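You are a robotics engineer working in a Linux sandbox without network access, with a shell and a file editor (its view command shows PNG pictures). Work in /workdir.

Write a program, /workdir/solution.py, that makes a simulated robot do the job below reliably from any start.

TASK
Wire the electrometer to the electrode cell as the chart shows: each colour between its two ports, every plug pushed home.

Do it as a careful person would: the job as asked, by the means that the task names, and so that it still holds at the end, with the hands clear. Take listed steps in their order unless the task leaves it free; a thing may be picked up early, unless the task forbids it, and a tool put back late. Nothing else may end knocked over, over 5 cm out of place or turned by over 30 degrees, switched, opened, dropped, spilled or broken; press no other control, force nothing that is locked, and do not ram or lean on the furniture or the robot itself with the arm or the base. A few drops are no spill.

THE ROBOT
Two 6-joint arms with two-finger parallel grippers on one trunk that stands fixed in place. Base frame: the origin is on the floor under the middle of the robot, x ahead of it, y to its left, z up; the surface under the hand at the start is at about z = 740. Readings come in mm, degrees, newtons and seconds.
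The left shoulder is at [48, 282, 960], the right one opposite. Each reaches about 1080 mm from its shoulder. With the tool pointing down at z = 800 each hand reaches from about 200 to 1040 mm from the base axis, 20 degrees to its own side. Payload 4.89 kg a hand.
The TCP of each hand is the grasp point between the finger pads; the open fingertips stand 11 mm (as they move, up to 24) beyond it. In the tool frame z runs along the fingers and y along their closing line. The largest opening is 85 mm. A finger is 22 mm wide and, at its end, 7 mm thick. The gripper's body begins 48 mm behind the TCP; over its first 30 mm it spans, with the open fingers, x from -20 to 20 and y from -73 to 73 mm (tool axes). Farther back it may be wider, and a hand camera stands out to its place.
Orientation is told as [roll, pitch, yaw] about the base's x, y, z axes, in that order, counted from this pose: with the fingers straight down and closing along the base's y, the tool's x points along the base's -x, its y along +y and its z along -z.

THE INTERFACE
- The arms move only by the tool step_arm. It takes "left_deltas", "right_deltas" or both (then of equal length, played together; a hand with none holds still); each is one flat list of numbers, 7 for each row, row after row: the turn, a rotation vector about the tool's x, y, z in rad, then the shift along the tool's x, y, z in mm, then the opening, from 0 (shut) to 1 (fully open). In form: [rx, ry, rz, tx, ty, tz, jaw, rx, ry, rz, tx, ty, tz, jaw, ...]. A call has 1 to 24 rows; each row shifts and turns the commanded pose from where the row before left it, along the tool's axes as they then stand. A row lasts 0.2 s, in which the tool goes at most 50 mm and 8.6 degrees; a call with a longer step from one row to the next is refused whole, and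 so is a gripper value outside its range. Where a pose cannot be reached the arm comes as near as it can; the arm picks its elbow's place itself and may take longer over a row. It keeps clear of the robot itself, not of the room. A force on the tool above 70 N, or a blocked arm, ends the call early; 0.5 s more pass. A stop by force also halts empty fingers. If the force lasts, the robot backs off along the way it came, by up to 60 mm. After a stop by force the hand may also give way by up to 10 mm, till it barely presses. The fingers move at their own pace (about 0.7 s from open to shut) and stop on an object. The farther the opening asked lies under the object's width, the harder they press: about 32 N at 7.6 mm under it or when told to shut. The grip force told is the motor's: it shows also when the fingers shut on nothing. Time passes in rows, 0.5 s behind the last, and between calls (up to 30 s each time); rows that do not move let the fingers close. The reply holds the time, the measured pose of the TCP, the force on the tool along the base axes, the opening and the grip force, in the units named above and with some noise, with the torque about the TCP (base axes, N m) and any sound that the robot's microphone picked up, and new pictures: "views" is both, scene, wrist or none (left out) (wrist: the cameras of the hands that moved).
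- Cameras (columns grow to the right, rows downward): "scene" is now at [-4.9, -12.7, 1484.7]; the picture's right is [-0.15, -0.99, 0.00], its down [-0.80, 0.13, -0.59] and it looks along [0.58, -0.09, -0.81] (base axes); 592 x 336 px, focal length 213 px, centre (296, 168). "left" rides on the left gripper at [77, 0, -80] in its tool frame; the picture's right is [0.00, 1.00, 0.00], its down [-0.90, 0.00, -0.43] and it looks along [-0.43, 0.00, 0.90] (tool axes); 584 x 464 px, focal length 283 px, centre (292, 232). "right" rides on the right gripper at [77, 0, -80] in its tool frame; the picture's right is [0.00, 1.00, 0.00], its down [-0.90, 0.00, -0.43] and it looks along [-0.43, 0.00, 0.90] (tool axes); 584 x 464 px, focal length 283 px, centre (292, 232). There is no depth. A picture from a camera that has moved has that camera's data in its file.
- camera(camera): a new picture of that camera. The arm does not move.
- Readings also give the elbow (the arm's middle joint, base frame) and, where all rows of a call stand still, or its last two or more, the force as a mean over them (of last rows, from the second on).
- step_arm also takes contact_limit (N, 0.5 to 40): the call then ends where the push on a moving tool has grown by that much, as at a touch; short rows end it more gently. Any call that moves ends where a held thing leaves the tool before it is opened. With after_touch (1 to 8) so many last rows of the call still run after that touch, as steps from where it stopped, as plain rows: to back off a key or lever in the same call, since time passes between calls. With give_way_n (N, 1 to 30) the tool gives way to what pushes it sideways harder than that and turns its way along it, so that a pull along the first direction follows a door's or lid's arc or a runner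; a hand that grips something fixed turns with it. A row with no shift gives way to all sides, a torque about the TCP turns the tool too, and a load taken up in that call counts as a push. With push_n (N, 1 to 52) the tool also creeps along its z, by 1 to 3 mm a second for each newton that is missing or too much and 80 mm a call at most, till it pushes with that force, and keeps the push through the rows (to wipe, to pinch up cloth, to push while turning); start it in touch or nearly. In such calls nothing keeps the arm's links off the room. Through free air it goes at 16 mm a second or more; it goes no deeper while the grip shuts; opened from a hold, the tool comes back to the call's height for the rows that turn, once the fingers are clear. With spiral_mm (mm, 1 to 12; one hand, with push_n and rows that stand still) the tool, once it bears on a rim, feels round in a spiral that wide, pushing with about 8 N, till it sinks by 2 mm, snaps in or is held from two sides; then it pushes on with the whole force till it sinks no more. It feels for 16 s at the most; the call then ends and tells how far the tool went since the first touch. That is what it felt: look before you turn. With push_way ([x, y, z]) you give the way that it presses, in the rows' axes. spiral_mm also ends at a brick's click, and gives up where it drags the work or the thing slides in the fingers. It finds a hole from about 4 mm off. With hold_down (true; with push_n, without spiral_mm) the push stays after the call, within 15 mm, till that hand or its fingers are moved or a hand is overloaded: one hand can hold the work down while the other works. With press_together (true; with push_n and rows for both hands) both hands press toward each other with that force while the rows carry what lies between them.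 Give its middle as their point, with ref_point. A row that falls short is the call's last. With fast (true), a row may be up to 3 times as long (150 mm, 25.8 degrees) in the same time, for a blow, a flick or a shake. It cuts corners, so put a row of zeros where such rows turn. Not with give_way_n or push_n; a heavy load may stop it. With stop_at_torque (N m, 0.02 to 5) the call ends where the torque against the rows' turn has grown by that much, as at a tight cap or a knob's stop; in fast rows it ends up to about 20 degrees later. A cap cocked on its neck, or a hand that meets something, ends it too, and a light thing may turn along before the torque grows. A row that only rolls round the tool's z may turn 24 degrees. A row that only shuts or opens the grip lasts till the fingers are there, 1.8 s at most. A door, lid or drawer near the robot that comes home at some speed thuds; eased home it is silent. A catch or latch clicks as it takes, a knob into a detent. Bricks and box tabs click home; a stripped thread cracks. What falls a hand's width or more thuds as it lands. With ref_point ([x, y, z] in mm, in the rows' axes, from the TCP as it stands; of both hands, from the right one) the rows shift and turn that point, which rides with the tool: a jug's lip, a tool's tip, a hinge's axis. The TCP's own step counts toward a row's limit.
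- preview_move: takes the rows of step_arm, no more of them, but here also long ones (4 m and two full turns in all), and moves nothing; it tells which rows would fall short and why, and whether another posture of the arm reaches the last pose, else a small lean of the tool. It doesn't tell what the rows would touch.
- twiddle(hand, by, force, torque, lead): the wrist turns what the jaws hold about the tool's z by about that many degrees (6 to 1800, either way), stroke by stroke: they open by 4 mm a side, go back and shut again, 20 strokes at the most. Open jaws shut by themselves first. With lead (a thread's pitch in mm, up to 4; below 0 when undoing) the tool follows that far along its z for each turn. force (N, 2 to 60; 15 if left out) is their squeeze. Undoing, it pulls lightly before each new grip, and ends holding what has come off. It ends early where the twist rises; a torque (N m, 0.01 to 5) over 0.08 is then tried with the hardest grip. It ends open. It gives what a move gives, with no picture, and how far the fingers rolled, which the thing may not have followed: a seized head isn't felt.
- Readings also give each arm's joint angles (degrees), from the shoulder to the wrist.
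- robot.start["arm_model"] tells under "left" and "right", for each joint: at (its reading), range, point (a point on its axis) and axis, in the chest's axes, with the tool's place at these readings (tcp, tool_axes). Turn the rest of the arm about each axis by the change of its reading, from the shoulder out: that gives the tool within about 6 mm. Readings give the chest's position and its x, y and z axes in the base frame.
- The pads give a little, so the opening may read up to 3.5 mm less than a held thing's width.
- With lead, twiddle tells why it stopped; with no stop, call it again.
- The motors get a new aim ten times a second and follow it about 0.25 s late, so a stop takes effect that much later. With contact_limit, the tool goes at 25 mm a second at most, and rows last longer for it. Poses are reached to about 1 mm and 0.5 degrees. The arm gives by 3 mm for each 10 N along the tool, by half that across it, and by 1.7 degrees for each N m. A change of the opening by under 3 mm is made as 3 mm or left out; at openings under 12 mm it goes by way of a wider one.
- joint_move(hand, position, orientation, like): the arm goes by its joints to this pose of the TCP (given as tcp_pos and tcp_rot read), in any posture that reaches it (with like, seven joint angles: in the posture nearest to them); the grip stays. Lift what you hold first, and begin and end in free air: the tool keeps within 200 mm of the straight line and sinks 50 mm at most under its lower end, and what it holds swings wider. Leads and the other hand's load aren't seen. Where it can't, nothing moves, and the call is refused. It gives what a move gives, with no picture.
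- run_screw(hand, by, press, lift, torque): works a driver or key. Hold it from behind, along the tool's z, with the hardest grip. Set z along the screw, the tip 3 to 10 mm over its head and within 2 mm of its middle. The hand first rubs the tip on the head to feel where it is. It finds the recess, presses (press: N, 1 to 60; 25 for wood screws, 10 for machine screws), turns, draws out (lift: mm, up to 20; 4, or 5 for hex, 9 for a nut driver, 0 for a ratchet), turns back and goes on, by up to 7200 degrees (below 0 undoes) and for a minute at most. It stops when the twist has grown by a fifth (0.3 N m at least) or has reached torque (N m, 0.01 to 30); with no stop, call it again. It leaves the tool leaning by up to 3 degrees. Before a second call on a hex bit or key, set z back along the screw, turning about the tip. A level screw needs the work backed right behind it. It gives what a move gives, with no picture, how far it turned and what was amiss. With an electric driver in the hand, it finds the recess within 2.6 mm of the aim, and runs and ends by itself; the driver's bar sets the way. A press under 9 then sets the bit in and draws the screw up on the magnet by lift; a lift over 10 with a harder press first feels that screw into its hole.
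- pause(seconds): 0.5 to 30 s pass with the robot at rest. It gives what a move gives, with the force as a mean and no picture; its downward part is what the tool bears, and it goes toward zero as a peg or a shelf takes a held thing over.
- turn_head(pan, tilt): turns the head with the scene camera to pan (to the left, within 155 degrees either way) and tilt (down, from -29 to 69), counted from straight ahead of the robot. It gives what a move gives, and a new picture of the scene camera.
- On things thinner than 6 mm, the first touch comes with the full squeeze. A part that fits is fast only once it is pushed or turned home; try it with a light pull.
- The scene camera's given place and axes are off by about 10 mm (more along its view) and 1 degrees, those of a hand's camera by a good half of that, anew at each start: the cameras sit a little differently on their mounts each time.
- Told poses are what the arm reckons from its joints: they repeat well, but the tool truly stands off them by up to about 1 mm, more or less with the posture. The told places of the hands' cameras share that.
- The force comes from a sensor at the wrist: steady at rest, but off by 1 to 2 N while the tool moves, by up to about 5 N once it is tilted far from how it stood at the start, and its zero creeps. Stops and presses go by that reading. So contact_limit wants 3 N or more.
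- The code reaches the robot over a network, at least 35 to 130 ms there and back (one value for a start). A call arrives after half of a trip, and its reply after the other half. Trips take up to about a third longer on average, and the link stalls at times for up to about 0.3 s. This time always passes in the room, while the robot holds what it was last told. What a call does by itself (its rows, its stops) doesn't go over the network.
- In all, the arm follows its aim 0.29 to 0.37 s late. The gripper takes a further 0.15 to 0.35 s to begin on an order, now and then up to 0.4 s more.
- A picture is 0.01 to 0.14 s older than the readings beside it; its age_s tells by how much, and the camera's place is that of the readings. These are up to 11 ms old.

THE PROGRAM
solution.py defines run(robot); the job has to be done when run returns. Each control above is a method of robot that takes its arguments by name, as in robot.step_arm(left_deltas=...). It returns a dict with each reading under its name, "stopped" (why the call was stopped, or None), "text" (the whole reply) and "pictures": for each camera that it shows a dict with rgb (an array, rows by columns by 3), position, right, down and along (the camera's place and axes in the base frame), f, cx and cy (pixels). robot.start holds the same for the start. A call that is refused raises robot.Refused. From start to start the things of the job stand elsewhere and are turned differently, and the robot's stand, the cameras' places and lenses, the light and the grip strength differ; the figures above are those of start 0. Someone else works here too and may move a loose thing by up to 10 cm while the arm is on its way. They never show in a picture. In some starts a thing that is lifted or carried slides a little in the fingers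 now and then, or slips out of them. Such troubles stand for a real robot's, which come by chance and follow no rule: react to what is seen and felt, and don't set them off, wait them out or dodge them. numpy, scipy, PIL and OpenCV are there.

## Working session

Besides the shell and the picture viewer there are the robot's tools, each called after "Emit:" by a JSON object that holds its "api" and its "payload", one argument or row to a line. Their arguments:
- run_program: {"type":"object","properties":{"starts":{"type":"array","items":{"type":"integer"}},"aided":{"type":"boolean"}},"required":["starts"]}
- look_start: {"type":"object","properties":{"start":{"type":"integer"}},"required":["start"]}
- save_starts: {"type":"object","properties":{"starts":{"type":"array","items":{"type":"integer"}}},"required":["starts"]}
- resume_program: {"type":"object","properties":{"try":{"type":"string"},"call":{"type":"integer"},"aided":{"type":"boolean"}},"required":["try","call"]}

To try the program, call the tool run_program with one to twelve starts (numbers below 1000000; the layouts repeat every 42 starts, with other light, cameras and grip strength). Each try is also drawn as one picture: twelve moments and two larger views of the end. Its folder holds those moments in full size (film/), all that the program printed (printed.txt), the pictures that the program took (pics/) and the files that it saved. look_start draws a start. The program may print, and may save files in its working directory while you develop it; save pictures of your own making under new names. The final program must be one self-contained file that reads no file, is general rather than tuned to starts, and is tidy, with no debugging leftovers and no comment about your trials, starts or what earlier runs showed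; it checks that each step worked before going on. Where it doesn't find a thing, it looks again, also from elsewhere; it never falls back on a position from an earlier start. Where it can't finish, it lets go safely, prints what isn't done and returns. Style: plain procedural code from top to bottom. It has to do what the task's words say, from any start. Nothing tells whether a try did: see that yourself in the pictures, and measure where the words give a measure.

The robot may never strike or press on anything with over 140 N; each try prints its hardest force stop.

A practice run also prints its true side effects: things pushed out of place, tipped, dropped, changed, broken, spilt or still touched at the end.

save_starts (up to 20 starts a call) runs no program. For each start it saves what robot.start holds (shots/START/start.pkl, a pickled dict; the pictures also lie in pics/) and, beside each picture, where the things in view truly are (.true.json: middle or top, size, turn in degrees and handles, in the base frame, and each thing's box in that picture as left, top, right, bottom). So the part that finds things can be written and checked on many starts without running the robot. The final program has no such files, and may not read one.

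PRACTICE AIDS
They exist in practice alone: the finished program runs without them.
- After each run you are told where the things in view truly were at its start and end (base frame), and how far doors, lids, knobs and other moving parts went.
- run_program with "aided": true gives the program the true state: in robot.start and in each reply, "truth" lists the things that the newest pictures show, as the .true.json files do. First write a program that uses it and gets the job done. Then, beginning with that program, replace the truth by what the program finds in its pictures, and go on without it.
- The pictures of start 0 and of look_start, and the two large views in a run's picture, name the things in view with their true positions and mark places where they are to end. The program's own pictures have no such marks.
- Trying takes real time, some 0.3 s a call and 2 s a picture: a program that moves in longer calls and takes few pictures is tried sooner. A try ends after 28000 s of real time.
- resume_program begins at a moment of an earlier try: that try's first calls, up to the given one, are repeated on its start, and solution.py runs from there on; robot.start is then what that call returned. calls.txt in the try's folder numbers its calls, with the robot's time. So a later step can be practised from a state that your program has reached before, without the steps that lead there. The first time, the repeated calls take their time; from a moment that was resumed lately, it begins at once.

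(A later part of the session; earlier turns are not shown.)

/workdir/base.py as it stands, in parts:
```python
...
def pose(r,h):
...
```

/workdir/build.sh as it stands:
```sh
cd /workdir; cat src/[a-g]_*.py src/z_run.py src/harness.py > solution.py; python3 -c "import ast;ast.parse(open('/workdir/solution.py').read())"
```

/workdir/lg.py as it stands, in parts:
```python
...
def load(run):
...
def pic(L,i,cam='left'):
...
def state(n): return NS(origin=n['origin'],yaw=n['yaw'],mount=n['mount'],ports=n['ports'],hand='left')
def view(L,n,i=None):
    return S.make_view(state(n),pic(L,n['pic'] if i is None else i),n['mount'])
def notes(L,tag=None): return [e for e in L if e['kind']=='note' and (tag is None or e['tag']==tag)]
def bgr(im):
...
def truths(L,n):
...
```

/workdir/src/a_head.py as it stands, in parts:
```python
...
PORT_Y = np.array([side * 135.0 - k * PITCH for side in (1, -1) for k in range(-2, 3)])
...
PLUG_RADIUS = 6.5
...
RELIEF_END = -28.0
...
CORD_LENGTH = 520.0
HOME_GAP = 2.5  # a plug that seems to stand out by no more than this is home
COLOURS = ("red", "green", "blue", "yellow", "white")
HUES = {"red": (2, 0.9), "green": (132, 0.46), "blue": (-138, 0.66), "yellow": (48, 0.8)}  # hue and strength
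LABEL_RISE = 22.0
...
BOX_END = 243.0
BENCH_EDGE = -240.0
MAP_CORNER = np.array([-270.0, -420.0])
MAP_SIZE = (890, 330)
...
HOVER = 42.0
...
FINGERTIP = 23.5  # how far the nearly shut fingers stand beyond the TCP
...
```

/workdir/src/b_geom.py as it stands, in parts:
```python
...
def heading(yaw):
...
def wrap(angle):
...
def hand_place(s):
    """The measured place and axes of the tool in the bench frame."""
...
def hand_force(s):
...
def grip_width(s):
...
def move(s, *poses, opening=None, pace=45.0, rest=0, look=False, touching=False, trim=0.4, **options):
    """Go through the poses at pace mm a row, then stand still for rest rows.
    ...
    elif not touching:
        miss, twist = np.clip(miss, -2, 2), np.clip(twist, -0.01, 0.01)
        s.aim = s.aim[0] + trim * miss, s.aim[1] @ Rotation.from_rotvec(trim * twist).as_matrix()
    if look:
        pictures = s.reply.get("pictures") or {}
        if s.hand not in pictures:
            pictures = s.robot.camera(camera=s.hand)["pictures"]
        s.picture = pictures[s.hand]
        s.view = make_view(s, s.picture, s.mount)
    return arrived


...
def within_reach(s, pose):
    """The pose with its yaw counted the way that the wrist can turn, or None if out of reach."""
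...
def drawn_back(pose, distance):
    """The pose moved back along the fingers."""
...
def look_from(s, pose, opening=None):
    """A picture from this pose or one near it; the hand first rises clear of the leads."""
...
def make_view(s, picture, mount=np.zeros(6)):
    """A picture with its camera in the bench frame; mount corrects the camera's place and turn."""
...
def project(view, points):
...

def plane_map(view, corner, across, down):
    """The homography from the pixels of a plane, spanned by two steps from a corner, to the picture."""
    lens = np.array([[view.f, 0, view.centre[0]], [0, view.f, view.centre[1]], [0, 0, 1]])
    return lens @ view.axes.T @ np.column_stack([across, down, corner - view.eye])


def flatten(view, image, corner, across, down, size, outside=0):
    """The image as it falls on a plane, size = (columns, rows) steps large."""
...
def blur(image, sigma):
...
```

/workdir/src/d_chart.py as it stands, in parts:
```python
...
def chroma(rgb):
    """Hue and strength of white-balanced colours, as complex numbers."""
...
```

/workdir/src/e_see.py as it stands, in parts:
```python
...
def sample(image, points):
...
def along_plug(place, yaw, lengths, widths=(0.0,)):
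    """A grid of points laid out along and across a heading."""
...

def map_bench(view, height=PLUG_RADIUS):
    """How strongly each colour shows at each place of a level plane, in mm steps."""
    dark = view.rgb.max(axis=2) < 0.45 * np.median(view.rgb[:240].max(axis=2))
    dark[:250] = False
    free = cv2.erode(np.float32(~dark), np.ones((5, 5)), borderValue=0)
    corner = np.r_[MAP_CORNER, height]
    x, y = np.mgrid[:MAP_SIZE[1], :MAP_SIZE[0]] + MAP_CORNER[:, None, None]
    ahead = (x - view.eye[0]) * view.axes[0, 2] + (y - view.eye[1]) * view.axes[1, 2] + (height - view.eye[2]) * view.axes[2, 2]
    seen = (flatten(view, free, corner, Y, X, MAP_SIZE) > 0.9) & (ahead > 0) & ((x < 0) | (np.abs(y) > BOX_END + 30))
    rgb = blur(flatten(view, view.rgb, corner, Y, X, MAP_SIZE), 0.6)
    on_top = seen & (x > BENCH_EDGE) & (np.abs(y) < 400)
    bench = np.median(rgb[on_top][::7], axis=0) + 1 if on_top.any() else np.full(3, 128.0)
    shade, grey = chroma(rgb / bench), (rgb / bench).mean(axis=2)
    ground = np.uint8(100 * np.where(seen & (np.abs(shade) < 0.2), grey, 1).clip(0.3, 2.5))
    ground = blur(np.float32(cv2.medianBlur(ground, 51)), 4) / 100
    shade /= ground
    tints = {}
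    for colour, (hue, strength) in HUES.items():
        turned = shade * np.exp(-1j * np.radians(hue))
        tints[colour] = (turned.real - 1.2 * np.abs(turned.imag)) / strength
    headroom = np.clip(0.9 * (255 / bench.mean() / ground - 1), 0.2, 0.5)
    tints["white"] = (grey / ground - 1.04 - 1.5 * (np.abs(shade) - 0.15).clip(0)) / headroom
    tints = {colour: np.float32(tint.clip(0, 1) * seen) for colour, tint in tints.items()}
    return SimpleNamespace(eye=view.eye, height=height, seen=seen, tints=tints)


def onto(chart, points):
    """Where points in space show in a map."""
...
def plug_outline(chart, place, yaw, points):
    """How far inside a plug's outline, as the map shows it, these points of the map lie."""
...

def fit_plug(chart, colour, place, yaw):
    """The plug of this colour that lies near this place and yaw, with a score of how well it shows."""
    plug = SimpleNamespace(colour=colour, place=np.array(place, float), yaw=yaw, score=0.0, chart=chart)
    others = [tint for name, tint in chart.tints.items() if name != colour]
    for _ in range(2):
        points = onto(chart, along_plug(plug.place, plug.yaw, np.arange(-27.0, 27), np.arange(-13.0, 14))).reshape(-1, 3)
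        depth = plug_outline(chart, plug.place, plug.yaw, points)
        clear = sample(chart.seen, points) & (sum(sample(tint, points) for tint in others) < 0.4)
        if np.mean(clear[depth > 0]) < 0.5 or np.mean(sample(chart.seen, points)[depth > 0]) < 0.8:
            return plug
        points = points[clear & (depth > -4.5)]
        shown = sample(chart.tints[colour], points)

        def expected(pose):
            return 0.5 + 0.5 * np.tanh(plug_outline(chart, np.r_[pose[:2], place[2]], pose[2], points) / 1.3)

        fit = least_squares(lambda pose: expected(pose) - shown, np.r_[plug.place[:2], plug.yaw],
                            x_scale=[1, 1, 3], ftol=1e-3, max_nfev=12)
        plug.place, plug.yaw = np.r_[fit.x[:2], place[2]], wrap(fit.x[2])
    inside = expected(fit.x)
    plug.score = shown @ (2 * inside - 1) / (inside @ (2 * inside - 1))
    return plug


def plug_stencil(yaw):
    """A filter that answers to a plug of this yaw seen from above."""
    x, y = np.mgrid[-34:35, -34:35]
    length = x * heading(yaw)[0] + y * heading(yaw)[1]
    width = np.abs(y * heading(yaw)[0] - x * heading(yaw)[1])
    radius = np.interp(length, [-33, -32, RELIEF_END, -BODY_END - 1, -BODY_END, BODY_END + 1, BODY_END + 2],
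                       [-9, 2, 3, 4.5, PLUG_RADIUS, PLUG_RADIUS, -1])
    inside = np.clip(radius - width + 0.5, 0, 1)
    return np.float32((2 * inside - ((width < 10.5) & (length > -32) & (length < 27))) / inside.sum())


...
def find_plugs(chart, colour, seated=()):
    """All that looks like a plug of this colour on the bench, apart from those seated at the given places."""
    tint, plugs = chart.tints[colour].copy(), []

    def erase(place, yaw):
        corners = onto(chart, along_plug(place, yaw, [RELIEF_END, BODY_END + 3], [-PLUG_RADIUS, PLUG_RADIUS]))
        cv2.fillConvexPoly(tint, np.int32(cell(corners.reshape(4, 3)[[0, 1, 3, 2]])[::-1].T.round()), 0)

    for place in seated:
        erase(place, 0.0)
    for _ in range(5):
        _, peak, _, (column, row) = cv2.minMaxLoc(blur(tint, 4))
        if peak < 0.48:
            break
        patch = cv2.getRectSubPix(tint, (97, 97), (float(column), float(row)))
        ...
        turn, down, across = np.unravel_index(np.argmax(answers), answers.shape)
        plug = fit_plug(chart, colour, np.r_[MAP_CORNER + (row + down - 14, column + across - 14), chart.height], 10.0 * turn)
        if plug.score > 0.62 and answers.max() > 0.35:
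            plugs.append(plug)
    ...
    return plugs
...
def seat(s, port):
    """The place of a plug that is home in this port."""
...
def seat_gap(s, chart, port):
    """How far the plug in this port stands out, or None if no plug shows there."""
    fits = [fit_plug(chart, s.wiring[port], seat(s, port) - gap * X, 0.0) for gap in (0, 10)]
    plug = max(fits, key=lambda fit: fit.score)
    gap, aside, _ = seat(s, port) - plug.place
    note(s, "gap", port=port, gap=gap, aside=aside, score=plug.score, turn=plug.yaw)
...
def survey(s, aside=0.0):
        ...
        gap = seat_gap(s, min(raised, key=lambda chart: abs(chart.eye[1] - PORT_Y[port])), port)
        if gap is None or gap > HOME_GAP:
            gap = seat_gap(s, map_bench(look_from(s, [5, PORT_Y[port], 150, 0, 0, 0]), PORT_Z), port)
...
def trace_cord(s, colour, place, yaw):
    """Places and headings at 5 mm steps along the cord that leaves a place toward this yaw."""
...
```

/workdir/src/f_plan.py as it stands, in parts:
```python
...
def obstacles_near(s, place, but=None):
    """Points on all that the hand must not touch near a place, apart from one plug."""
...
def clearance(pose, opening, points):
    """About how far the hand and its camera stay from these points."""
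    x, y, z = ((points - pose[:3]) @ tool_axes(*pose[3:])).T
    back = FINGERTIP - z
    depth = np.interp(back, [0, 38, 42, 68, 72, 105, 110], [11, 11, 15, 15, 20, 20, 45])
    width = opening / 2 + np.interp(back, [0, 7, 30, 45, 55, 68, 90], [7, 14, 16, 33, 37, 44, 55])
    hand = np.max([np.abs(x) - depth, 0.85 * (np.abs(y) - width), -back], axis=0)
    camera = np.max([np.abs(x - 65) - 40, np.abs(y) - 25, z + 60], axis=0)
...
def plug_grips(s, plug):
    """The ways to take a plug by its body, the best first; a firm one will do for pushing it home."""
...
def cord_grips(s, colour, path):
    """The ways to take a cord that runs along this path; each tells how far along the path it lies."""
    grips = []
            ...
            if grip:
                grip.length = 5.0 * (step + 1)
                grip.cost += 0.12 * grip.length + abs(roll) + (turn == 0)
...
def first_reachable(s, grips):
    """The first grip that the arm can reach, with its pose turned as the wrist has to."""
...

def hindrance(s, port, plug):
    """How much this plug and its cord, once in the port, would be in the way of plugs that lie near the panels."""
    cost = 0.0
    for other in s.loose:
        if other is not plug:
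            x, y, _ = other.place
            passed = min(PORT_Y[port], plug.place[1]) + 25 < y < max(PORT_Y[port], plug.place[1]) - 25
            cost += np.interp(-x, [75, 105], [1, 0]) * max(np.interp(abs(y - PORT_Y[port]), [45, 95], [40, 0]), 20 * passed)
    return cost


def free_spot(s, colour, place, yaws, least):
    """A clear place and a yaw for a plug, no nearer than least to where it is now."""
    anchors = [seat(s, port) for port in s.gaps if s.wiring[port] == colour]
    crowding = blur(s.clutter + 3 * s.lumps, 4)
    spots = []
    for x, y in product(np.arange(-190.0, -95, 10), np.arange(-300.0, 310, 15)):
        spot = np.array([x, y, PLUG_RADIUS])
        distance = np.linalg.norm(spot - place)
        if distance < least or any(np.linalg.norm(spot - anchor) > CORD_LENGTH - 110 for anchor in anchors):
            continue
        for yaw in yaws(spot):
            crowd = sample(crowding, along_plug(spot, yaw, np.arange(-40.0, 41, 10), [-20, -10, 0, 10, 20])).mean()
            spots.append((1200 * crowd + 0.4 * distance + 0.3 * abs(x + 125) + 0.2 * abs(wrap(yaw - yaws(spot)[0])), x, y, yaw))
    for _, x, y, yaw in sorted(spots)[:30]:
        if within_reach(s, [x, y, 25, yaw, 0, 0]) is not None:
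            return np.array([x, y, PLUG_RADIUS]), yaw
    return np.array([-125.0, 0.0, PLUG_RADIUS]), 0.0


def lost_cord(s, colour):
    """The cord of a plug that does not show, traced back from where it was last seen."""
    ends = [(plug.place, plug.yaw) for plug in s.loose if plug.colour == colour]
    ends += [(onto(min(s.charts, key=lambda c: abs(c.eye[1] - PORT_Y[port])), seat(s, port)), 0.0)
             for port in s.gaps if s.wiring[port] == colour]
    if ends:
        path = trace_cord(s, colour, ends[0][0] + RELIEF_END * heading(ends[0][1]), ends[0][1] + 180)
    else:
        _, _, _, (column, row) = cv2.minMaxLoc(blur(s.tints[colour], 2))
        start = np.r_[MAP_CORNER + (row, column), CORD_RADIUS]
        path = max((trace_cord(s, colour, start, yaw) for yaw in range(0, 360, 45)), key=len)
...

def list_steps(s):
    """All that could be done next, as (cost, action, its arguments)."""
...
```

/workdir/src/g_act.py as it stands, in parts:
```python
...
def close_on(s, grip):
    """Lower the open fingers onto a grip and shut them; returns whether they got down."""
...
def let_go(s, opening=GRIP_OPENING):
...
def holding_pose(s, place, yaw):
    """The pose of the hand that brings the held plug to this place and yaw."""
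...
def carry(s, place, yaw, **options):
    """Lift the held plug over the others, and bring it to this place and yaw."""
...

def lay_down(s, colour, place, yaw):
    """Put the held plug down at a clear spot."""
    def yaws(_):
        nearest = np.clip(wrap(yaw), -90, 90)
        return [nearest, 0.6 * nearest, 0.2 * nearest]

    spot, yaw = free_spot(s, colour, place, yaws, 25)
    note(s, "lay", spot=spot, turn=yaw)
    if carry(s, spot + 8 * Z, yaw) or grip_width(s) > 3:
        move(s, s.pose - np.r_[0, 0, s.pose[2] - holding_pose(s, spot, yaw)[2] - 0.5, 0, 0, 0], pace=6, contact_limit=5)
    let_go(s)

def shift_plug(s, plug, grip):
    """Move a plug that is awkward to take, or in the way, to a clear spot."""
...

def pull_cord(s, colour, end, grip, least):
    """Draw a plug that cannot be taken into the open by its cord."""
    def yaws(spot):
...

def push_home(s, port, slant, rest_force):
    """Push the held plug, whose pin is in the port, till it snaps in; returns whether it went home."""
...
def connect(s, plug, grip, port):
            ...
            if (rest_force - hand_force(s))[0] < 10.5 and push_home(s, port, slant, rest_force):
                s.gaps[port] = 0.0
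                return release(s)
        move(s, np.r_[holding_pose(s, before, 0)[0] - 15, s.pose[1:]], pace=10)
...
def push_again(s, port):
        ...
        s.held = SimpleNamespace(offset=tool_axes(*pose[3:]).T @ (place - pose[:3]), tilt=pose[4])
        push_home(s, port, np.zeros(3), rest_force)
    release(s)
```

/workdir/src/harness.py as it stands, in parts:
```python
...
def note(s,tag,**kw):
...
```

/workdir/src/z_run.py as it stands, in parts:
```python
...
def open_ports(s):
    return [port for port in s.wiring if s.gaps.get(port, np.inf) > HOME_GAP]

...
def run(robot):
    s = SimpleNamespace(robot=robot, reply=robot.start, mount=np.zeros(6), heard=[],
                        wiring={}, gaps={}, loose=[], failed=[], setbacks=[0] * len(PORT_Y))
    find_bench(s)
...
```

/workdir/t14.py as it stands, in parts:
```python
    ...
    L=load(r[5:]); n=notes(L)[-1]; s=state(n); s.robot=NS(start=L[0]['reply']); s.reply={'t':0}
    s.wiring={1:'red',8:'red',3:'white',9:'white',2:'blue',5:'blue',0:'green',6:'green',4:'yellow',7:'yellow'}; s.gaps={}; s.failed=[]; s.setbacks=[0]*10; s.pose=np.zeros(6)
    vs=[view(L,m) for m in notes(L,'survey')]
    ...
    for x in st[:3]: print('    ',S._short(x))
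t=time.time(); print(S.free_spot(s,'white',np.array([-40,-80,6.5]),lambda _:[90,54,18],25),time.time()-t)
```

View /workdir/v/a.png

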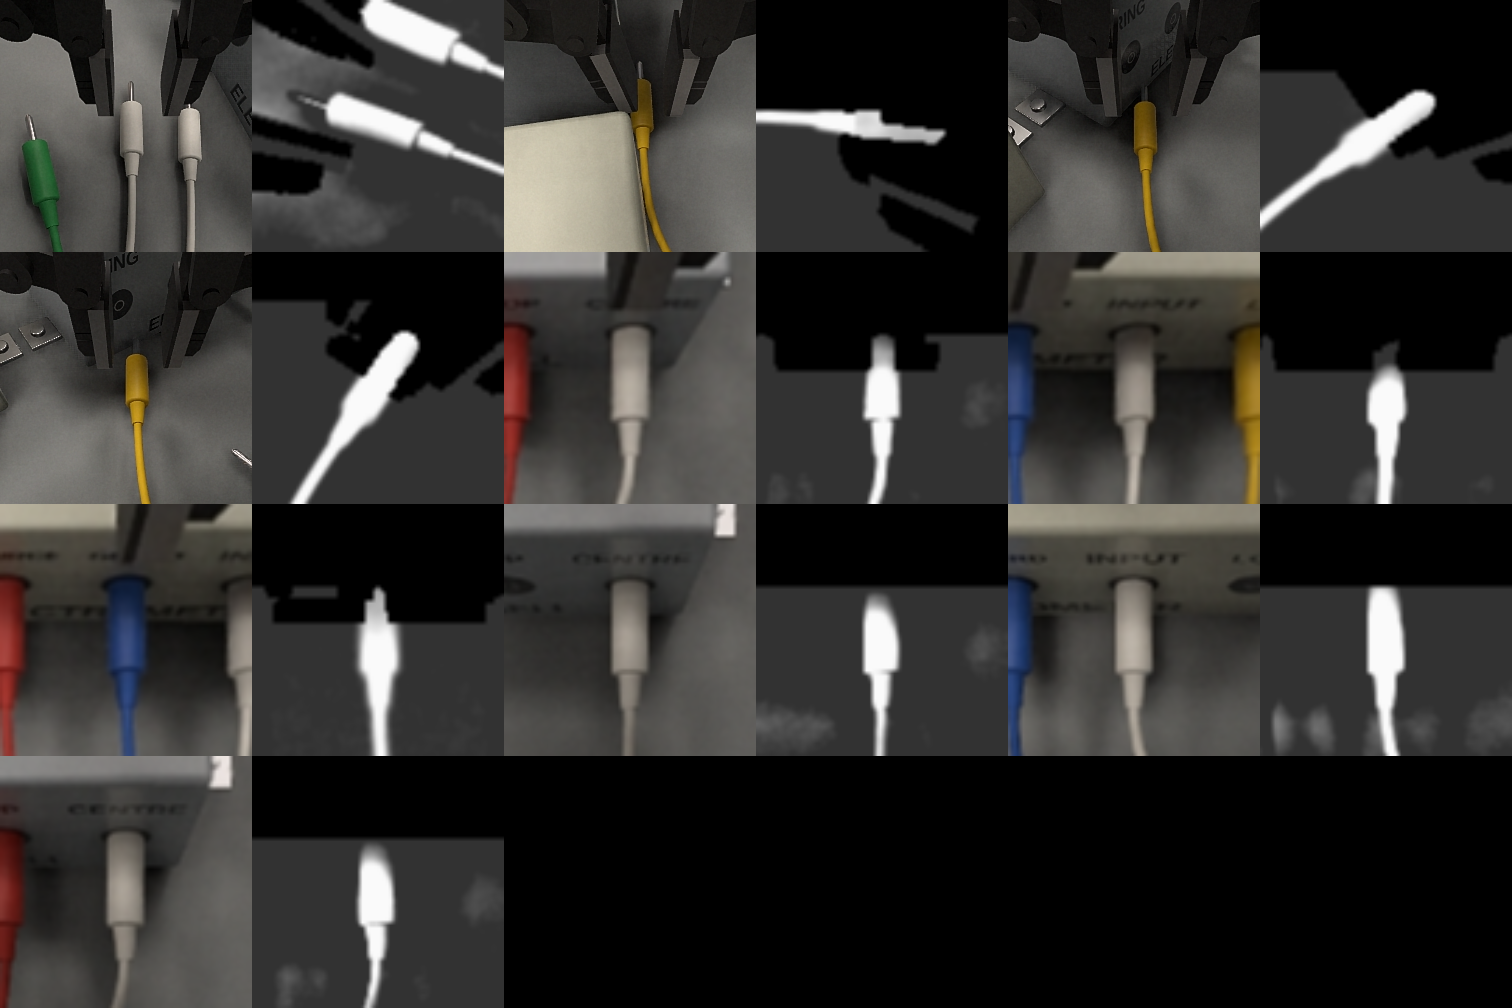

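```bash
cd /workdir && python3 - <<'E'
def sub(p,a,b):
    t=open(p).read(); assert a in t,(p,a); open(p,'w').write(t.replace(a,b,1))
def between(p,a,b,new):
    t=open(p).read(); i=t.index(a); j=t.index(b,i) if b else len(t); open(p,'w').write(t[:i]+new+t[j:])
G='src/b_geom.py'; E='src/e_see.py'; F='src/f_plan.py'; A='src/g_act.py'
sub(G,'''        s.view = make_view(s, s.picture, s.mount)
''','''        s.view = make_view(s, s.picture, s.mount)
        s.view.hidden = finger_mask(s, s.view)
''')
sub(G,'''def plane_map(''','''def hand_size(back, opening):
    """Half the depth and half the width of the hand, so far back from its fingertips."""
    return (np.interp(back, [0, 38, 42, 68, 72, 105, 110], [11, 11, 15, 15, 20, 20, 45]),
            opening / 2 + np.interp(back, [0, 7, 30, 45, 55, 68, 90], [7, 14, 16, 33, 37, 44, 55]))


def finger_mask(s, view):
    """The pixels of a fresh picture that the hand hides."""
    place, axes = hand_place(s)
    mask = np.zeros(view.rgb.shape[:2], np.uint8)
    for side, backs in product((1, -1), ((-0.5, 7, 30), (30, 45, 55), (55, 68, 90))):
        corners = []
        for back in backs:
            depth, width = hand_size(back, grip_width(s))
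            inner = grip_width(s) / 2 - 0.5 if back < 60 else 0.0
            corners += [(x, side * y, FINGERTIP - back) for x in (-depth - 1, depth + 1) for y in (inner, width + 1.5)]
        cv2.fillConvexPoly(mask, cv2.convexHull(np.int32(project(view, place + np.array(corners) @ axes.T))), 1)
    return mask > 0


def plane_map(''')
between(E,'def map_bench','    tints = {}','''def map_bench(view, height=PLUG_RADIUS):
    """How strongly each colour shows at each place of a level plane, in mm steps."""
    corner = np.r_[MAP_CORNER, height]
    x, y = np.mgrid[:MAP_SIZE[1], :MAP_SIZE[0]] + MAP_CORNER[:, None, None]
    ahead = (x - view.eye[0]) * view.axes[0, 2] + (y - view.eye[1]) * view.axes[1, 2] + (height - view.eye[2]) * view.axes[2, 2]
    shown = (flatten(view, np.float32(~view.hidden), corner, Y, X, MAP_SIZE) > 0.99) & (ahead > 0)
    seen = shown & (x < np.where((np.abs(y) > BOX_END + 30) | (np.abs(y) < 22), 25, 5))
    rgb = blur(flatten(view, view.rgb, corner, Y, X, MAP_SIZE), 0.6)
    on_top = seen & (x > BENCH_EDGE) & (x < -20) & (np.abs(y) < 400)
    bench = np.median(rgb[on_top][::7], axis=0) + 1 if on_top.any() else np.full(3, 128.0)
    shade, grey = chroma(rgb / bench), np.float32(rgb / bench).mean(axis=2)
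    plain = np.float32(seen & (np.abs(shade) < 0.2))
    filling = (cv2.blur(plain * grey.clip(0, 1.3), (61, 61)) + 1e-3) / (cv2.blur(plain, (61, 61)) + 1e-3)
    ground = np.uint8(100 * np.where(plain, grey, filling).clip(0.3, 2.5))
    ground = blur(np.float32(cv2.medianBlur(ground, 51)), 4) / 100
    shade /= (ground + grey) / 2
''')
sub(E,"1.5 * (np.abs(shade) - 0.15).clip(0)","3 * (np.abs(shade) - 0.14).clip(0)")
between(E,'def fit_plug','def plug_stencil','''def fit_plug(chart, colour, place, yaw, front=27.0):
    """The plug of this colour that lies near this place and yaw, with a score of how well it shows.

    Only its part behind the length front counts.
    """
    plug = SimpleNamespace(colour=colour, place=np.array(place, float), yaw=yaw, score=0.0, chart=chart)
    others = [tint for name, tint in chart.tints.items() if name != colour]

    def expected(pose):
        return 0.5 + 0.5 * np.tanh((plug_outline(chart, np.r_[pose[:2], place[2]], pose[2], points) + pose[3]) / 1.3)

    for _ in range(2):
        points = onto(chart, along_plug(plug.place, plug.yaw, np.arange(-27.0, front), np.arange(-13.0, 14))).reshape(-1, 3)
        depth = plug_outline(chart, plug.place, plug.yaw, points)
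        clear = sample(chart.seen, points) & (sum(sample(tint, points) for tint in others) < 0.4)
        if np.mean(clear[depth > 0]) < 0.5 or np.mean(sample(chart.seen, points)[depth > 0]) < 0.8:
            return plug
        points = points[clear & (depth > -4.5)]
        shown = sample(chart.tints[colour], points)
        fit = least_squares(lambda pose: np.r_[expected(pose) - shown, 2 * pose[3]], np.r_[plug.place[:2], plug.yaw, 0],
                            x_scale=[1, 1, 3, 1], ftol=1e-3, max_nfev=12)
        plug.place, plug.yaw = np.r_[fit.x[:2], place[2]], wrap(fit.x[2])
    inside = expected(fit.x * (1, 1, 1, 0))
    plug.score = shown @ (2 * inside - 1) / (inside @ (2 * inside - 1))
    return plug


''')
sub(E,'''    fits = [fit_plug(chart, s.wiring[port], seat(s, port) - gap * X, 0.0) for gap in (0, 10)]
    plug = max(fits, key=lambda fit: fit.score)
''','''    plug = fit_plug(chart, s.wiring[port], seat(s, port) - 3 * X, 0.0, front=2.0)
''')
sub(E,"gap is None or gap > HOME_GAP:","gap is None or gap > s.allowed[port]:")
between(F,"    back = FINGERTIP - z\n","    hand = np.max","""    back = FINGERTIP - z
    depth, width = hand_size(back, opening)
""")
between(F,'def hindrance','def lost_cord','''def hindrance(s, port, plug):
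    """The trouble that this plug would make in this port: hiding plugs near the panels, or crossing its own cord."""
    cost = abs(PORT_Y[port] - plug.place[1]) / 40
    for other in s.loose:
        if other is not plug:
            x, y, _ = other.place
            cost += np.interp(-x, [80, 110], [1, 0]) * np.interp(abs(y - PORT_Y[port]), [30, 70], [45, 0])
            other_is_left = (other.place - plug.place) @ heading(plug.yaw + 90) > 0
            cost += 10 * (other.colour == plug.colour and other_is_left == (PORT_Y[port] > 0))
    return cost


def urgency(s, plug):
    """Low for plugs to be taken soon: first those of a lead that could be swept off the bench, then those near the panels."""
    anchored = any(s.wiring[port] == plug.colour for port in s.gaps)
    outermost = max(-other.place[0] for other in s.loose if other.colour == plug.colour)
    if not anchored and outermost > 160:
        return np.interp(outermost, [160, 220], [-8, -20])
    return np.interp(-plug.place[0], [30, 90, 110, 190, 225], [0, 6, 24, 24, 5]) - 6 * anchored


def free_spot(s, colour, place, yaws, least, handle=0.0):
    """A clear place, no nearer than least to this one, and one of the yaws for a plug held handle mm behind its middle."""
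    crowding = blur(s.clutter + 3 * s.lumps, 4)
    spots = np.array(list(product(np.arange(-190.0, -95, 10), np.arange(-330.0, 340, 15), [PLUG_RADIUS])))
    distances = np.linalg.norm(spots - place, axis=1)
    costs = 0.4 * distances + 0.3 * np.abs(spots[:, 0] + 125) + 1000 * (distances < least)
    for port in s.gaps:
        costs += 1000 * (s.wiring[port] == colour) * (np.linalg.norm(spots - seat(s, port), axis=1) > CORD_LENGTH - 110)
    options = []
    for yaw in yaws:
        hands = spots - handle * heading(yaw)
        astray = np.linalg.norm(hands - hands.clip((BENCH_EDGE + 10, -380, 0), (-70, 350, 10)), axis=1)
        around = along_plug(np.zeros(3), yaw, np.arange(-40.0, 41, 10), [-20, -10, 0, 10, 20]).reshape(-1, 3)
        crowd = sample(crowding, spots[:, None] + around).mean(axis=1)
        options += zip(costs + 1200 * crowd + 5 * astray + 0.2 * abs(yaw - yaws[0]), spots, [yaw] * len(spots))
    options.sort(key=lambda option: option[0])
    for _, spot, yaw in options[:30]:
        if within_reach(s, [*spot[:2], 25, yaw, 0, 0]) is not None:
            return spot, yaw
    return options[0][1:]


''')
between(F,'def list_steps',None,'''def cord_step(s, colour, end, path, cost, rise):
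    """The step, if there is one, that moves the end of a lead by the cord along this path."""
    grip = first_reachable(s, sorted(cord_grips(s, colour, path), key=lambda grip: grip.cost))
    return [(cost + grip.cost, pull_cord, (colour, end, grip, rise))] if grip else []


def list_steps(s):
    """All that could be done next, as (cost, action, its arguments)."""
    steps = [(30 * s.setbacks[port] - 50, push_again, (port,)) for port, gap in s.gaps.items() if gap > s.allowed[port]]
    for plug in s.loose:
        ports = [port for port, colour in s.wiring.items() if colour == plug.colour and port not in s.gaps]
        grips, cost = plug_grips(s, plug), urgency(s, plug)
        firm, best = first_reachable(s, [grip for grip in grips if grip.firm]), first_reachable(s, grips)
        if firm:
            steps += [(cost + firm.cost + hindrance(s, port, plug) + 8 * s.setbacks[port], connect, (plug, firm, port))
                      for port in ports]
        if best:
            steps.append((max(cost, 0) + best.cost + 20, shift_plug, (plug, best)))
        if not best or best.cost > 25:
            path = trace_cord(s, plug.colour, plug.place + RELIEF_END * heading(plug.yaw), plug.yaw + 180)
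            steps += cord_step(s, plug.colour, plug.place, path, max(cost, 0) + 42, 35)
    for colour in COLOURS:
        if sum(plug.colour == colour for plug in s.loose) + sum(s.wiring[port] == colour for port in s.gaps) < 2:
            path = lost_cord(s, colour)
            steps += cord_step(s, colour, path[0][0], path, 90, 100) if path else []
    return steps


''')
sub(F,"grip.length = 5.0 * (step + 1)","grip.length, grip.forward = 5.0 * (step + 1), wrap(yaw + 180)")
sub(F,"each tells how far along the path it lies.","each tells its length along it and the yaw back to its start.")
between(A,'def lay_down','def shift_plug','''def lay_down(s, colour, place, yaw):
    """Put the held plug down at a clear spot."""
    spot, yaw = free_spot(s, colour, place, np.clip(yaw, -90, 90) * np.array([1, 0.6, 0.2]), 25)
    note(s, "lay", spot=spot, turn=yaw)
    if carry(s, spot + 8 * Z, yaw) or grip_width(s) > 3:
        move(s, np.r_[s.pose[:2], holding_pose(s, spot, yaw)[2] + 0.5, s.pose[3:]], pace=6, contact_limit=5)
    let_go(s)


''')
between(A,'def pull_cord','def push_home','''def pull_cord(s, colour, end, grip, rise):
    """Draw a plug that cannot be taken into the open by its cord: back along the cord, then up and to a clear spot."""
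    s.failed.append(grip.pose)
    look_from(s, drawn_back(grip.pose, HOVER), grip.opening)
    note(s, "cord", pose=grip.pose, length=grip.length)
    if close_on(s, grip) and grip_width(s) > 1.5:
        handle = grip.length - RELIEF_END
        spot, yaw = free_spot(s, colour, end, grip.forward + np.array([0, -30, 30, -60, 60]), 50, handle)
        note(s, "lay", spot=spot, turn=yaw)
        low = drawn_back(s.pose, 6)
        drawn = low - np.r_[45 * heading(grip.forward), 0, 0, 0]
        if clearance(drawn, 4, obstacles_near(s, drawn[:3])) < 0 or drawn[0] > max(low[0], -60):
            drawn = low
        high = drawn_back(drawn, rise)
        high[0] = min(high[0], -70)
        goal = (spot - handle * heading(yaw)).clip((BENCH_EDGE + 10, -380, 0), (-80, 350, 10))
        goal = np.r_[goal[:2], low[2], low[3] + yaw - grip.forward, 0, 0]
        if not move(s, low, drawn, high, np.r_[goal[:2], high[2], goal[3:]], goal, pace=6, contact_limit=8):
            move(s, np.r_[s.pose[:2], min(s.pose[2], FINGERTIP + 50), s.pose[3:]], pace=6, contact_limit=8)
    let_go(s, grip.opening)


''')
sub(A,'''        push_home(s, port, np.zeros(3), rest_force)
''','''        push_home(s, port, np.zeros(3), rest_force)
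        if not s.heard and (rest_force - hand_force(s))[0] > 15 and s.gaps[port] < 8:
            s.allowed[port] = s.gaps[port] + 2
''')
sub(A,'''                s.gaps[port] = 0.0
''','''                s.gaps[port], s.allowed[port] = 0.0, HOME_GAP
''')
R='src/z_run.py'
sub(R,"> HOME_GAP]","> s.allowed[port]]")
sub(R,"setbacks=[0] * len(PORT_Y))","setbacks=[0] * len(PORT_Y), allowed=[HOME_GAP] * len(PORT_Y))")
sub('lg.py','''    return S.make_view(state(n),pic(L,n['pic'] if i is None else i),n['mount'])
''','''    i=n['pic'] if i is None else i
    s=state(n); v=S.make_view(s,pic(L,i),n['mount'])
    while 'left_tcp_pos' not in L[i].get('reply',{}): i-=1
    s.reply=L[i]['reply']; v.hidden=S.finger_mask(s,v); return v
''')
sub('t14.py',"s.setbacks=[0]*10;","s.setbacks=[0]*10; s.allowed=[2.5]*10;")
sub('t14.py',"lambda _:[90,54,18]","[90,54,18]")
E
sh build.sh; python3 t15.py; python3 t13.py | grep -v runs | cut -c1-200 | head -24; cat > t16.py <<'E'
from lg import *
L=load(sys.argv[1]); out={}
S.note=lambda s,tag,**k: R.append(k)
cache={}
wiring=notes(L,'step')[0]['wiring']
for n in notes(L,'gap')[::int(sys.argv[2])]:
    v=view(L,n); s=state(n); s.wiring=wiring; R=[]
    if v.eye[2]>300 and abs(v.eye[1]-S.PORT_Y[n['port']])>140:
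        sv=[m for m in notes(L,'survey') if m['call']<=n['call']][-2:]
        v=min((view(L,m) for m in sv),key=lambda v:abs(v.eye[1]-S.PORT_Y[n['port']]))
    if v.eye[2]<300 and abs(v.eye[1]-S.PORT_Y[n['port']])>10: continue
    S.seat_gap(s,S.map_bench(v,38),n['port']); out.setdefault((n['port'],v.eye[2]>300),[]).append('%.1f/%.2f'%(R[0]['gap'],R[0]['score']))
for k in sorted(out): print(k,*out[k][:10])
for n in notes(L,'hover'):
    p=S.fit_plug(S.map_bench(view(L,n)),n['colour'],*n['was']); print(n['call'],n['colour'],(p.place-n['was'][0]).round(1)[:2],round(p.score,2),end='; ')
E
python3 t16.py 010_start3 3
```

```text
   s w0.89(8.0,0.2)
   s g1.05(1.5,-1.0) g1.04(1.4,-0.9) y0.96(2.5,1.1) y0.97(1.2,1.4) w0.90(-0.3,0.7) w0.80(-0.2,1.2)
   c y1.00(2.0,1.1) y1.01(0.9,1.2) w1.03(0.4,-0.1) w0.95(0.5,0.3)
   c y1.05(0.3,1.4) y1.07(-0.7,1.5) w0.98(2.5,-0.1) w0.90(6.7,0.2)
   s r1.02(-1.2,-1.2) r1.03(-1.2,-0.9) b0.97(1.9,1.0) b0.98(2.0,1.3) y0.97(-1.9,-0.8) y0.99(-1.7,-0.5) w0.91(4.6,2.6) w0.80(5.4,2.0)
   s g1.04(0.9,0.1) g1.03(0.6,0.9) y0.92(2.6,-0.9) y0.76(3.2,-0.5) w0.92(0.1,2.4) w0.69(-0.1,1.6)
   c w1.05(1.4,1.7) w0.95(1.0,0.6)
   c y1.01(-0.9,-0.5) y0.94(-0.8,-0.2) w0.99(2.2,1.5) w0.87(6.0,1.3)
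   s r0.99(0.1,0.7) r1.01(0.6,0.4) g0.97(2.0,-0.5) b0.99(1.0,-0.1) b0.96(0.3,-0.3) y0.93(0.7,0.2) y0.95(0.1,0.2) y0.63(38.2,-1.1) w0.93(5.5,1.8) w0.89(5.8,1.3)
   s r0.97(4.6,0.7) r0.94(3.2,0.9) g1.03(0.6,-1.0) g1.02(0.9,-0.6) y0.92(3.3,0.0) y0.93(3.3,0.1) w0.91(-1.3,2.1) w0.88(-0.3,1.3)
   c y0.98(1.7,0.1) y1.00(1.6,0.3) y0.63(33.5,-0.3) w0.99(0.2,0.9) w0.99(0.9,0.0)
   c y1.00(-0.1,0.1) y1.03(-0.5,0.3) w0.95(5.0,0.7)
   s r1.03(0.1,0.2) r1.04(-0.1,-0.1) g1.01(2.7,0.1) g0.99(2.8,-0.1) b0.98(0.4,0.6) b0.98(0.9,0.1) y0.96(-0.1,-0.2) y0.98(0.4,-0.4) y0.64(38.8,-0.9) w0.86(4.6,2.3) w0.91(6.7,2.3)
   s g1.02(1.0,-0.2) g1.03(1.0,0.0) y0.95(2.7,-0.0) y0.94(3.2,-0.1) w0.93(-0.8,1.6) w0.88(-0.4,2.1)
   c y1.01(1.3,0.1) y1.01(1.9,-0.2) w0.99(0.6,1.0) w1.01(0.8,0.9)
   c y1.03(-0.6,-0.3) y1.06(0.0,-0.5) w0.88(5.5,1.8)
   s r1.04(0.5,1.1) r1.03(0.8,1.4) g1.00(1.7,-1.7) g1.00(1.9,-1.3) b0.99(-0.4,-1.7) b1.00(-0.1,-1.1) y0.98(-0.2,0.4) y1.00(0.8,0.6) w0.81(2.4,2.2) w0.77(4.8,1.5)
   s g1.02(0.5,-0.9) g1.04(0.2,-1.2) y0.95(2.8,0.5) w0.94(-0.9,0.8) w0.90(-0.5,0.2)
   c w0.96(-0.4,0.6) w0.99(0.1,-0.5)
   c y1.02(0.6,1.1) y1.03(1.9,1.0)
   s r1.04(-0.6,-0.2) r1.02(-0.4,-0.4) g0.99(1.7,-0.3) g0.99(2.3,-0.1) b0.98(0.1,0.2) b0.99(0.6,0.1) y0.95(-0.2,0.1) y0.96(-0.4,-0.2) y0.63(33.5,-0.2) w0.88(4.1,1.5) w0.84(4.4,1.3)
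   s r0.94(2.3,-0.2) r0.96(2.4,0.1) g1.03(0.7,-0.4) g1.04(0.9,-0.3) y0.77(1.1,2.4) y0.75(0.5,-2.5) w0.85(-1.2,1.1) w0.81(-1.2,1.3)
   c y1.00(0.4,0.4) y0.98(0.2,0.1) w0.99(-0.1,0.1) w0.97(0.4,0.1)
   c y1.03(-0.3,0.2) y1.05(-0.6,-0.0) w0.90(4.7,0.4)
(2, np.False_) -0.1/1.06 0.0/1.06 0.1/1.06 0.1/1.06 -0.3/1.05 -0.2/1.06
(3, np.False_) -0.5/1.09 -0.5/1.10 -0.3/1.10
(4, np.False_) -0.2/1.05 0.1/1.05 -0.2/1.05
(6, np.False_) 0.1/1.06
(7, np.False_) -0.2/1.03 -0.4/1.03 -0.2/1.04 -0.3/1.04 -0.5/1.03 -0.2/1.03 -0.4/1.03 -0.3/1.02 -0.5/1.02 -0.2/1.03
(9, np.False_) -0.7/1.06 -1.4/1.05 -0.9/1.05 -0.7/1.06 -1.3/1.05 -0.9/1.06 -1.3/1.06
(9, np.True_) -1.6/1.07 -1.3/1.07 -1.0/1.09 -1.9/1.07 -1.9/1.09 -1.2/1.08 -1.2/1.09 -1.5/1.08 -1.3/1.07 -1.4/1.07
15 white [1.1 0.5] 0.83; 95 white [0.7 0.5] 0.97; 104 yellow [-0.5  0.4] 1.04; 115 yellow [-1.6 -3.3] 0.92; 131 blue [0.2 0.6] 1.05; 144 yellow [ 0.4 -0.8] 1.03; 150 yellow [ 0.3 -0.8] 1.03; 156 white [2.  0.1] 0.79; 169 yellow [ 0.4 -0.8] 1.05; 176 yellow [-0.1 -0.5] 1.05; 190 blue [0.4 0.8] 1.04; 219 green [ 0.6 -0.2] 1.05; 274 green [ 0.6 -0. ] 1.05; 343 red [-0.5  0.1] 1.05; 360 red [-0.1  0.1] 1.04; 
```

View /workdir/v/a.png

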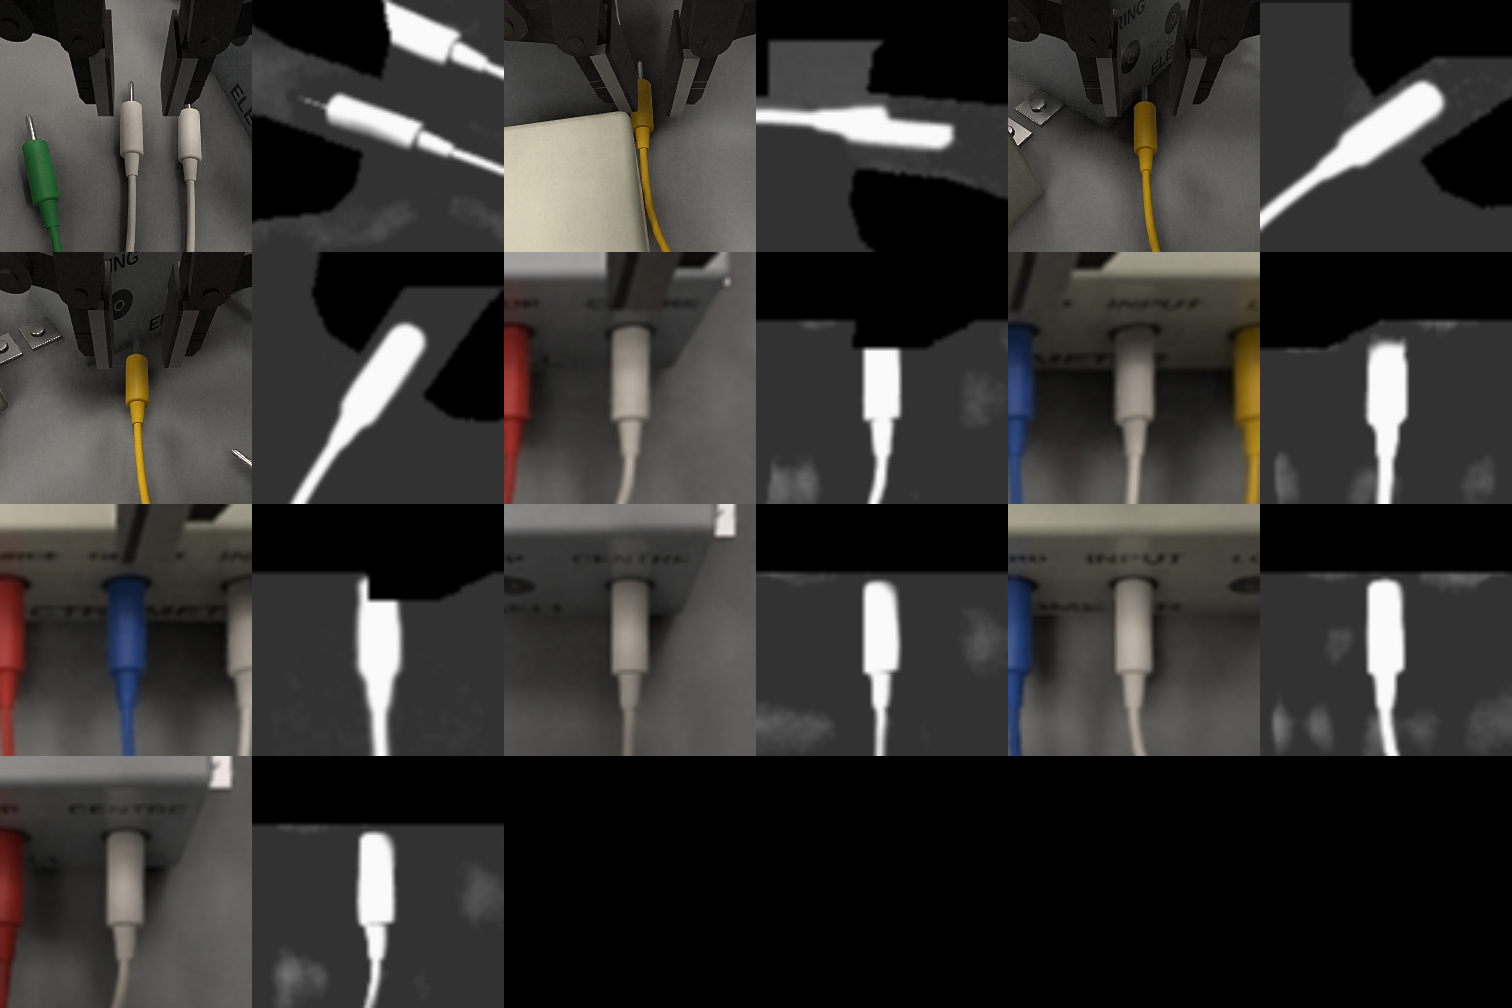

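```bash
cd /workdir && sed -i 's/"yellow": (48, 0.8)/"yellow": (48, 0.95)/; s/"red": (2, 0.9)/"red": (2, 0.98)/; s/"green": (132, 0.46)/"green": (132, 0.52)/; s/"blue": (-138, 0.66)/"blue": (-138, 0.74)/' src/a_head.py && sed -i 's/headroom = np.clip(0.9 \* (255 \/ bench.mean() \/ ground - 1), 0.2, 0.5)/headroom = np.clip(0.7 * (255 \/ bench.mean() \/ ground - 1), 0.15, 0.45)/' src/e_see.py && sed -i 's/if plug.score > 0.62 and/if plug.score > 0.64 and/' src/e_see.py && sh build.sh && python3 t13.py | grep -E "^   s" | tr ' ' '\n' | grep -E "^[rgbyw]0\.[5-7]" | tr '\n' ' '; python3 t14.py
```

```text
y0.65(3.3,-0.3) y0.69(1.1,1.9) y0.71(0.6,-1.7) y0.78(3.3,-0.9) y0.76(3.7,0.5) y0.64(2.8,1.4) runs/008_start27 6 1.6 0.9
     (-1.46 connect (green@[-173, 18]/71 grip(c1 t0 r5 l0) 0))
     (6.46 connect (green@[-208, 30]/71 grip(c19 t0 r10 l0) 0))
     (18.86 connect (white@[-72, -74]/97 grip(c1 t0 r-5 l0) 9))
runs/008_start7 10 2.1 0.4
     (-13.95 connect (red@[-168, 128]/-111 grip(c1 t0 r-5 l0) 1))
     (-7.21 connect (red@[-201, 141]/-111 grip(c1 t0 r5 l0) 8))
     (-6.39 connect (green@[-194, -79]/95 grip(c1 t0 r-5 l0) 0))
runs/008_start8 10 3.2 0.6
     (-12.26 connect (red@[-162, 71]/-97 grip(c1 t8 r0 l0) 1))
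     (-8.53 connect (red@[-199, 78]/-102 grip(c1 t8 r0 l0) 8))
     (-7.75 connect (green@[-203, -91]/85 grip(c1 t8 r0 l0) 0))
runs/009_start13 10 2.9 0.6
     (-6.79 connect (red@[-199, 139]/-84 grip(c1 t0 r5 l0) 8))
     (-5.55 connect (green@[-190, -82]/124 grip(c1 t8 r0 l0) 0))
     (-3.73 connect (red@[-199, 139]/-84 grip(c1 t0 r5 l0) 1))
runs/009_start14 10 2.3 0.8
     (-6.44 connect (green@[-192, -61]/92 grip(c1 t8 r0 l0) 0))
     (3.52 connect (green@[-155, -60]/92 grip(c1 t8 r0 l0) 0))
     (8.20 connect (white@[-48, -121]/61 grip(c4 t0 r-10 l0) 9))
runs/009_start20 10 2.0 0.7
     (-4.12 connect (green@[-180, -54]/79 grip(c1 t8 r0 l0) 0))
     (6.05 connect (green@[-144, -61]/79 grip(c1 t8 r0 l0) 0))
     (8.15 connect (white@[-68, -83]/88 grip(c1 t8 r0 l0) 9))
runs/009_start23 10 3.0 0.6
     (-10.63 connect (red@[-208, 68]/-120 grip(c1 t8 r0 l0) 8))
     (-4.03 connect (red@[-208, 68]/-120 grip(c1 t8 r0 l0) 1))
     (-0.25 connect (green@[-180, -94]/76 grip(c1 t8 r0 l0) 0))
runs/009_start25 8 3.5 1.0
     (-12.92 connect (red@[-169, 54]/-88 grip(c1 t8 r0 l0) 1))
     (-10.25 connect (red@[-205, 53]/-88 grip(c1 t8 r0 l0) 8))
     (-3.18 connect (green@[-172, -33]/73 grip(c1 t8 r0 l0) 0))
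runs/009_start3 10 3.1 0.6
     (-8.19 connect (red@[-201, 103]/-82 grip(c1 t0 r5 l0) 8))
     (-3.34 connect (red@[-201, 103]/-82 grip(c1 t0 r5 l0) 1))
     (21.00 shift_plug (red@[-201, 103]/-82 grip(c1 t0 r5 l0)))
runs/009_start9 10 2.2 0.5
     (-5.82 connect (red@[-197, 163]/-109 grip(c1 t0 r5 l0) 8))
     (-3.21 connect (red@[-163, 151]/-109 grip(c4 t8 r0 l0) 1))
     (3.45 connect (red@[-197, 163]/-109 grip(c1 t0 r5 l0) 1))
(array([-100. , -165. ,    6.5]), 90) 0.021411895751953125
```

```bash
cd /workdir && cat > t17.py <<'E'
from lg import *
L=load('009_start25'); n=notes(L,'survey')[0]; c=S.map_bench(view(L,n))
T=[q for k,q in truths(L,notes(L)[-1]) if k=='blue']; print(np.round(T,1))
f=S.fit_plug
def spy(*a,**k):
    p=f(*a,**k); print(a[2].round(1),a[3],'->',p.place.round(1),round(p.yaw),round(p.score,2)); return p
S.fit_plug=spy; S.find_plugs(c,'blue')
r,k=(T[0][:2]-S.MAP_CORNER).astype(int); cv2.imwrite('v/a.png',cv2.resize(c.tints['blue'][r-40:r+40,k-70:k+50][::-1,::-1]*255,None,fx=5,fy=5))
E
python3 t17.py
```

```text
[[-132.7  317.     5.8]
 [-117.8  316.3    5.8]]
[-133.   315.     6.5] 100.0 -> [-129.7  313.1    6.5] 93 0.59
[-116.   314.     6.5] 100.0 -> [-120.3  313.8    6.5] 110 0.64
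[-133.   315.     6.5] 100.0 -> [-129.7  313.1    6.5] 93 0.59
[-116.   314.     6.5] 100.0 -> [-120.3  313.8    6.5] 110 0.64
[-133.   315.     6.5] 100.0 -> [-129.7  313.1    6.5] 93 0.59[ WARN:0@1.369] global loadsave.cpp:1063 imwrite_ Unsupported depth image for selected encoder is fallbacked to CV_8U.
```

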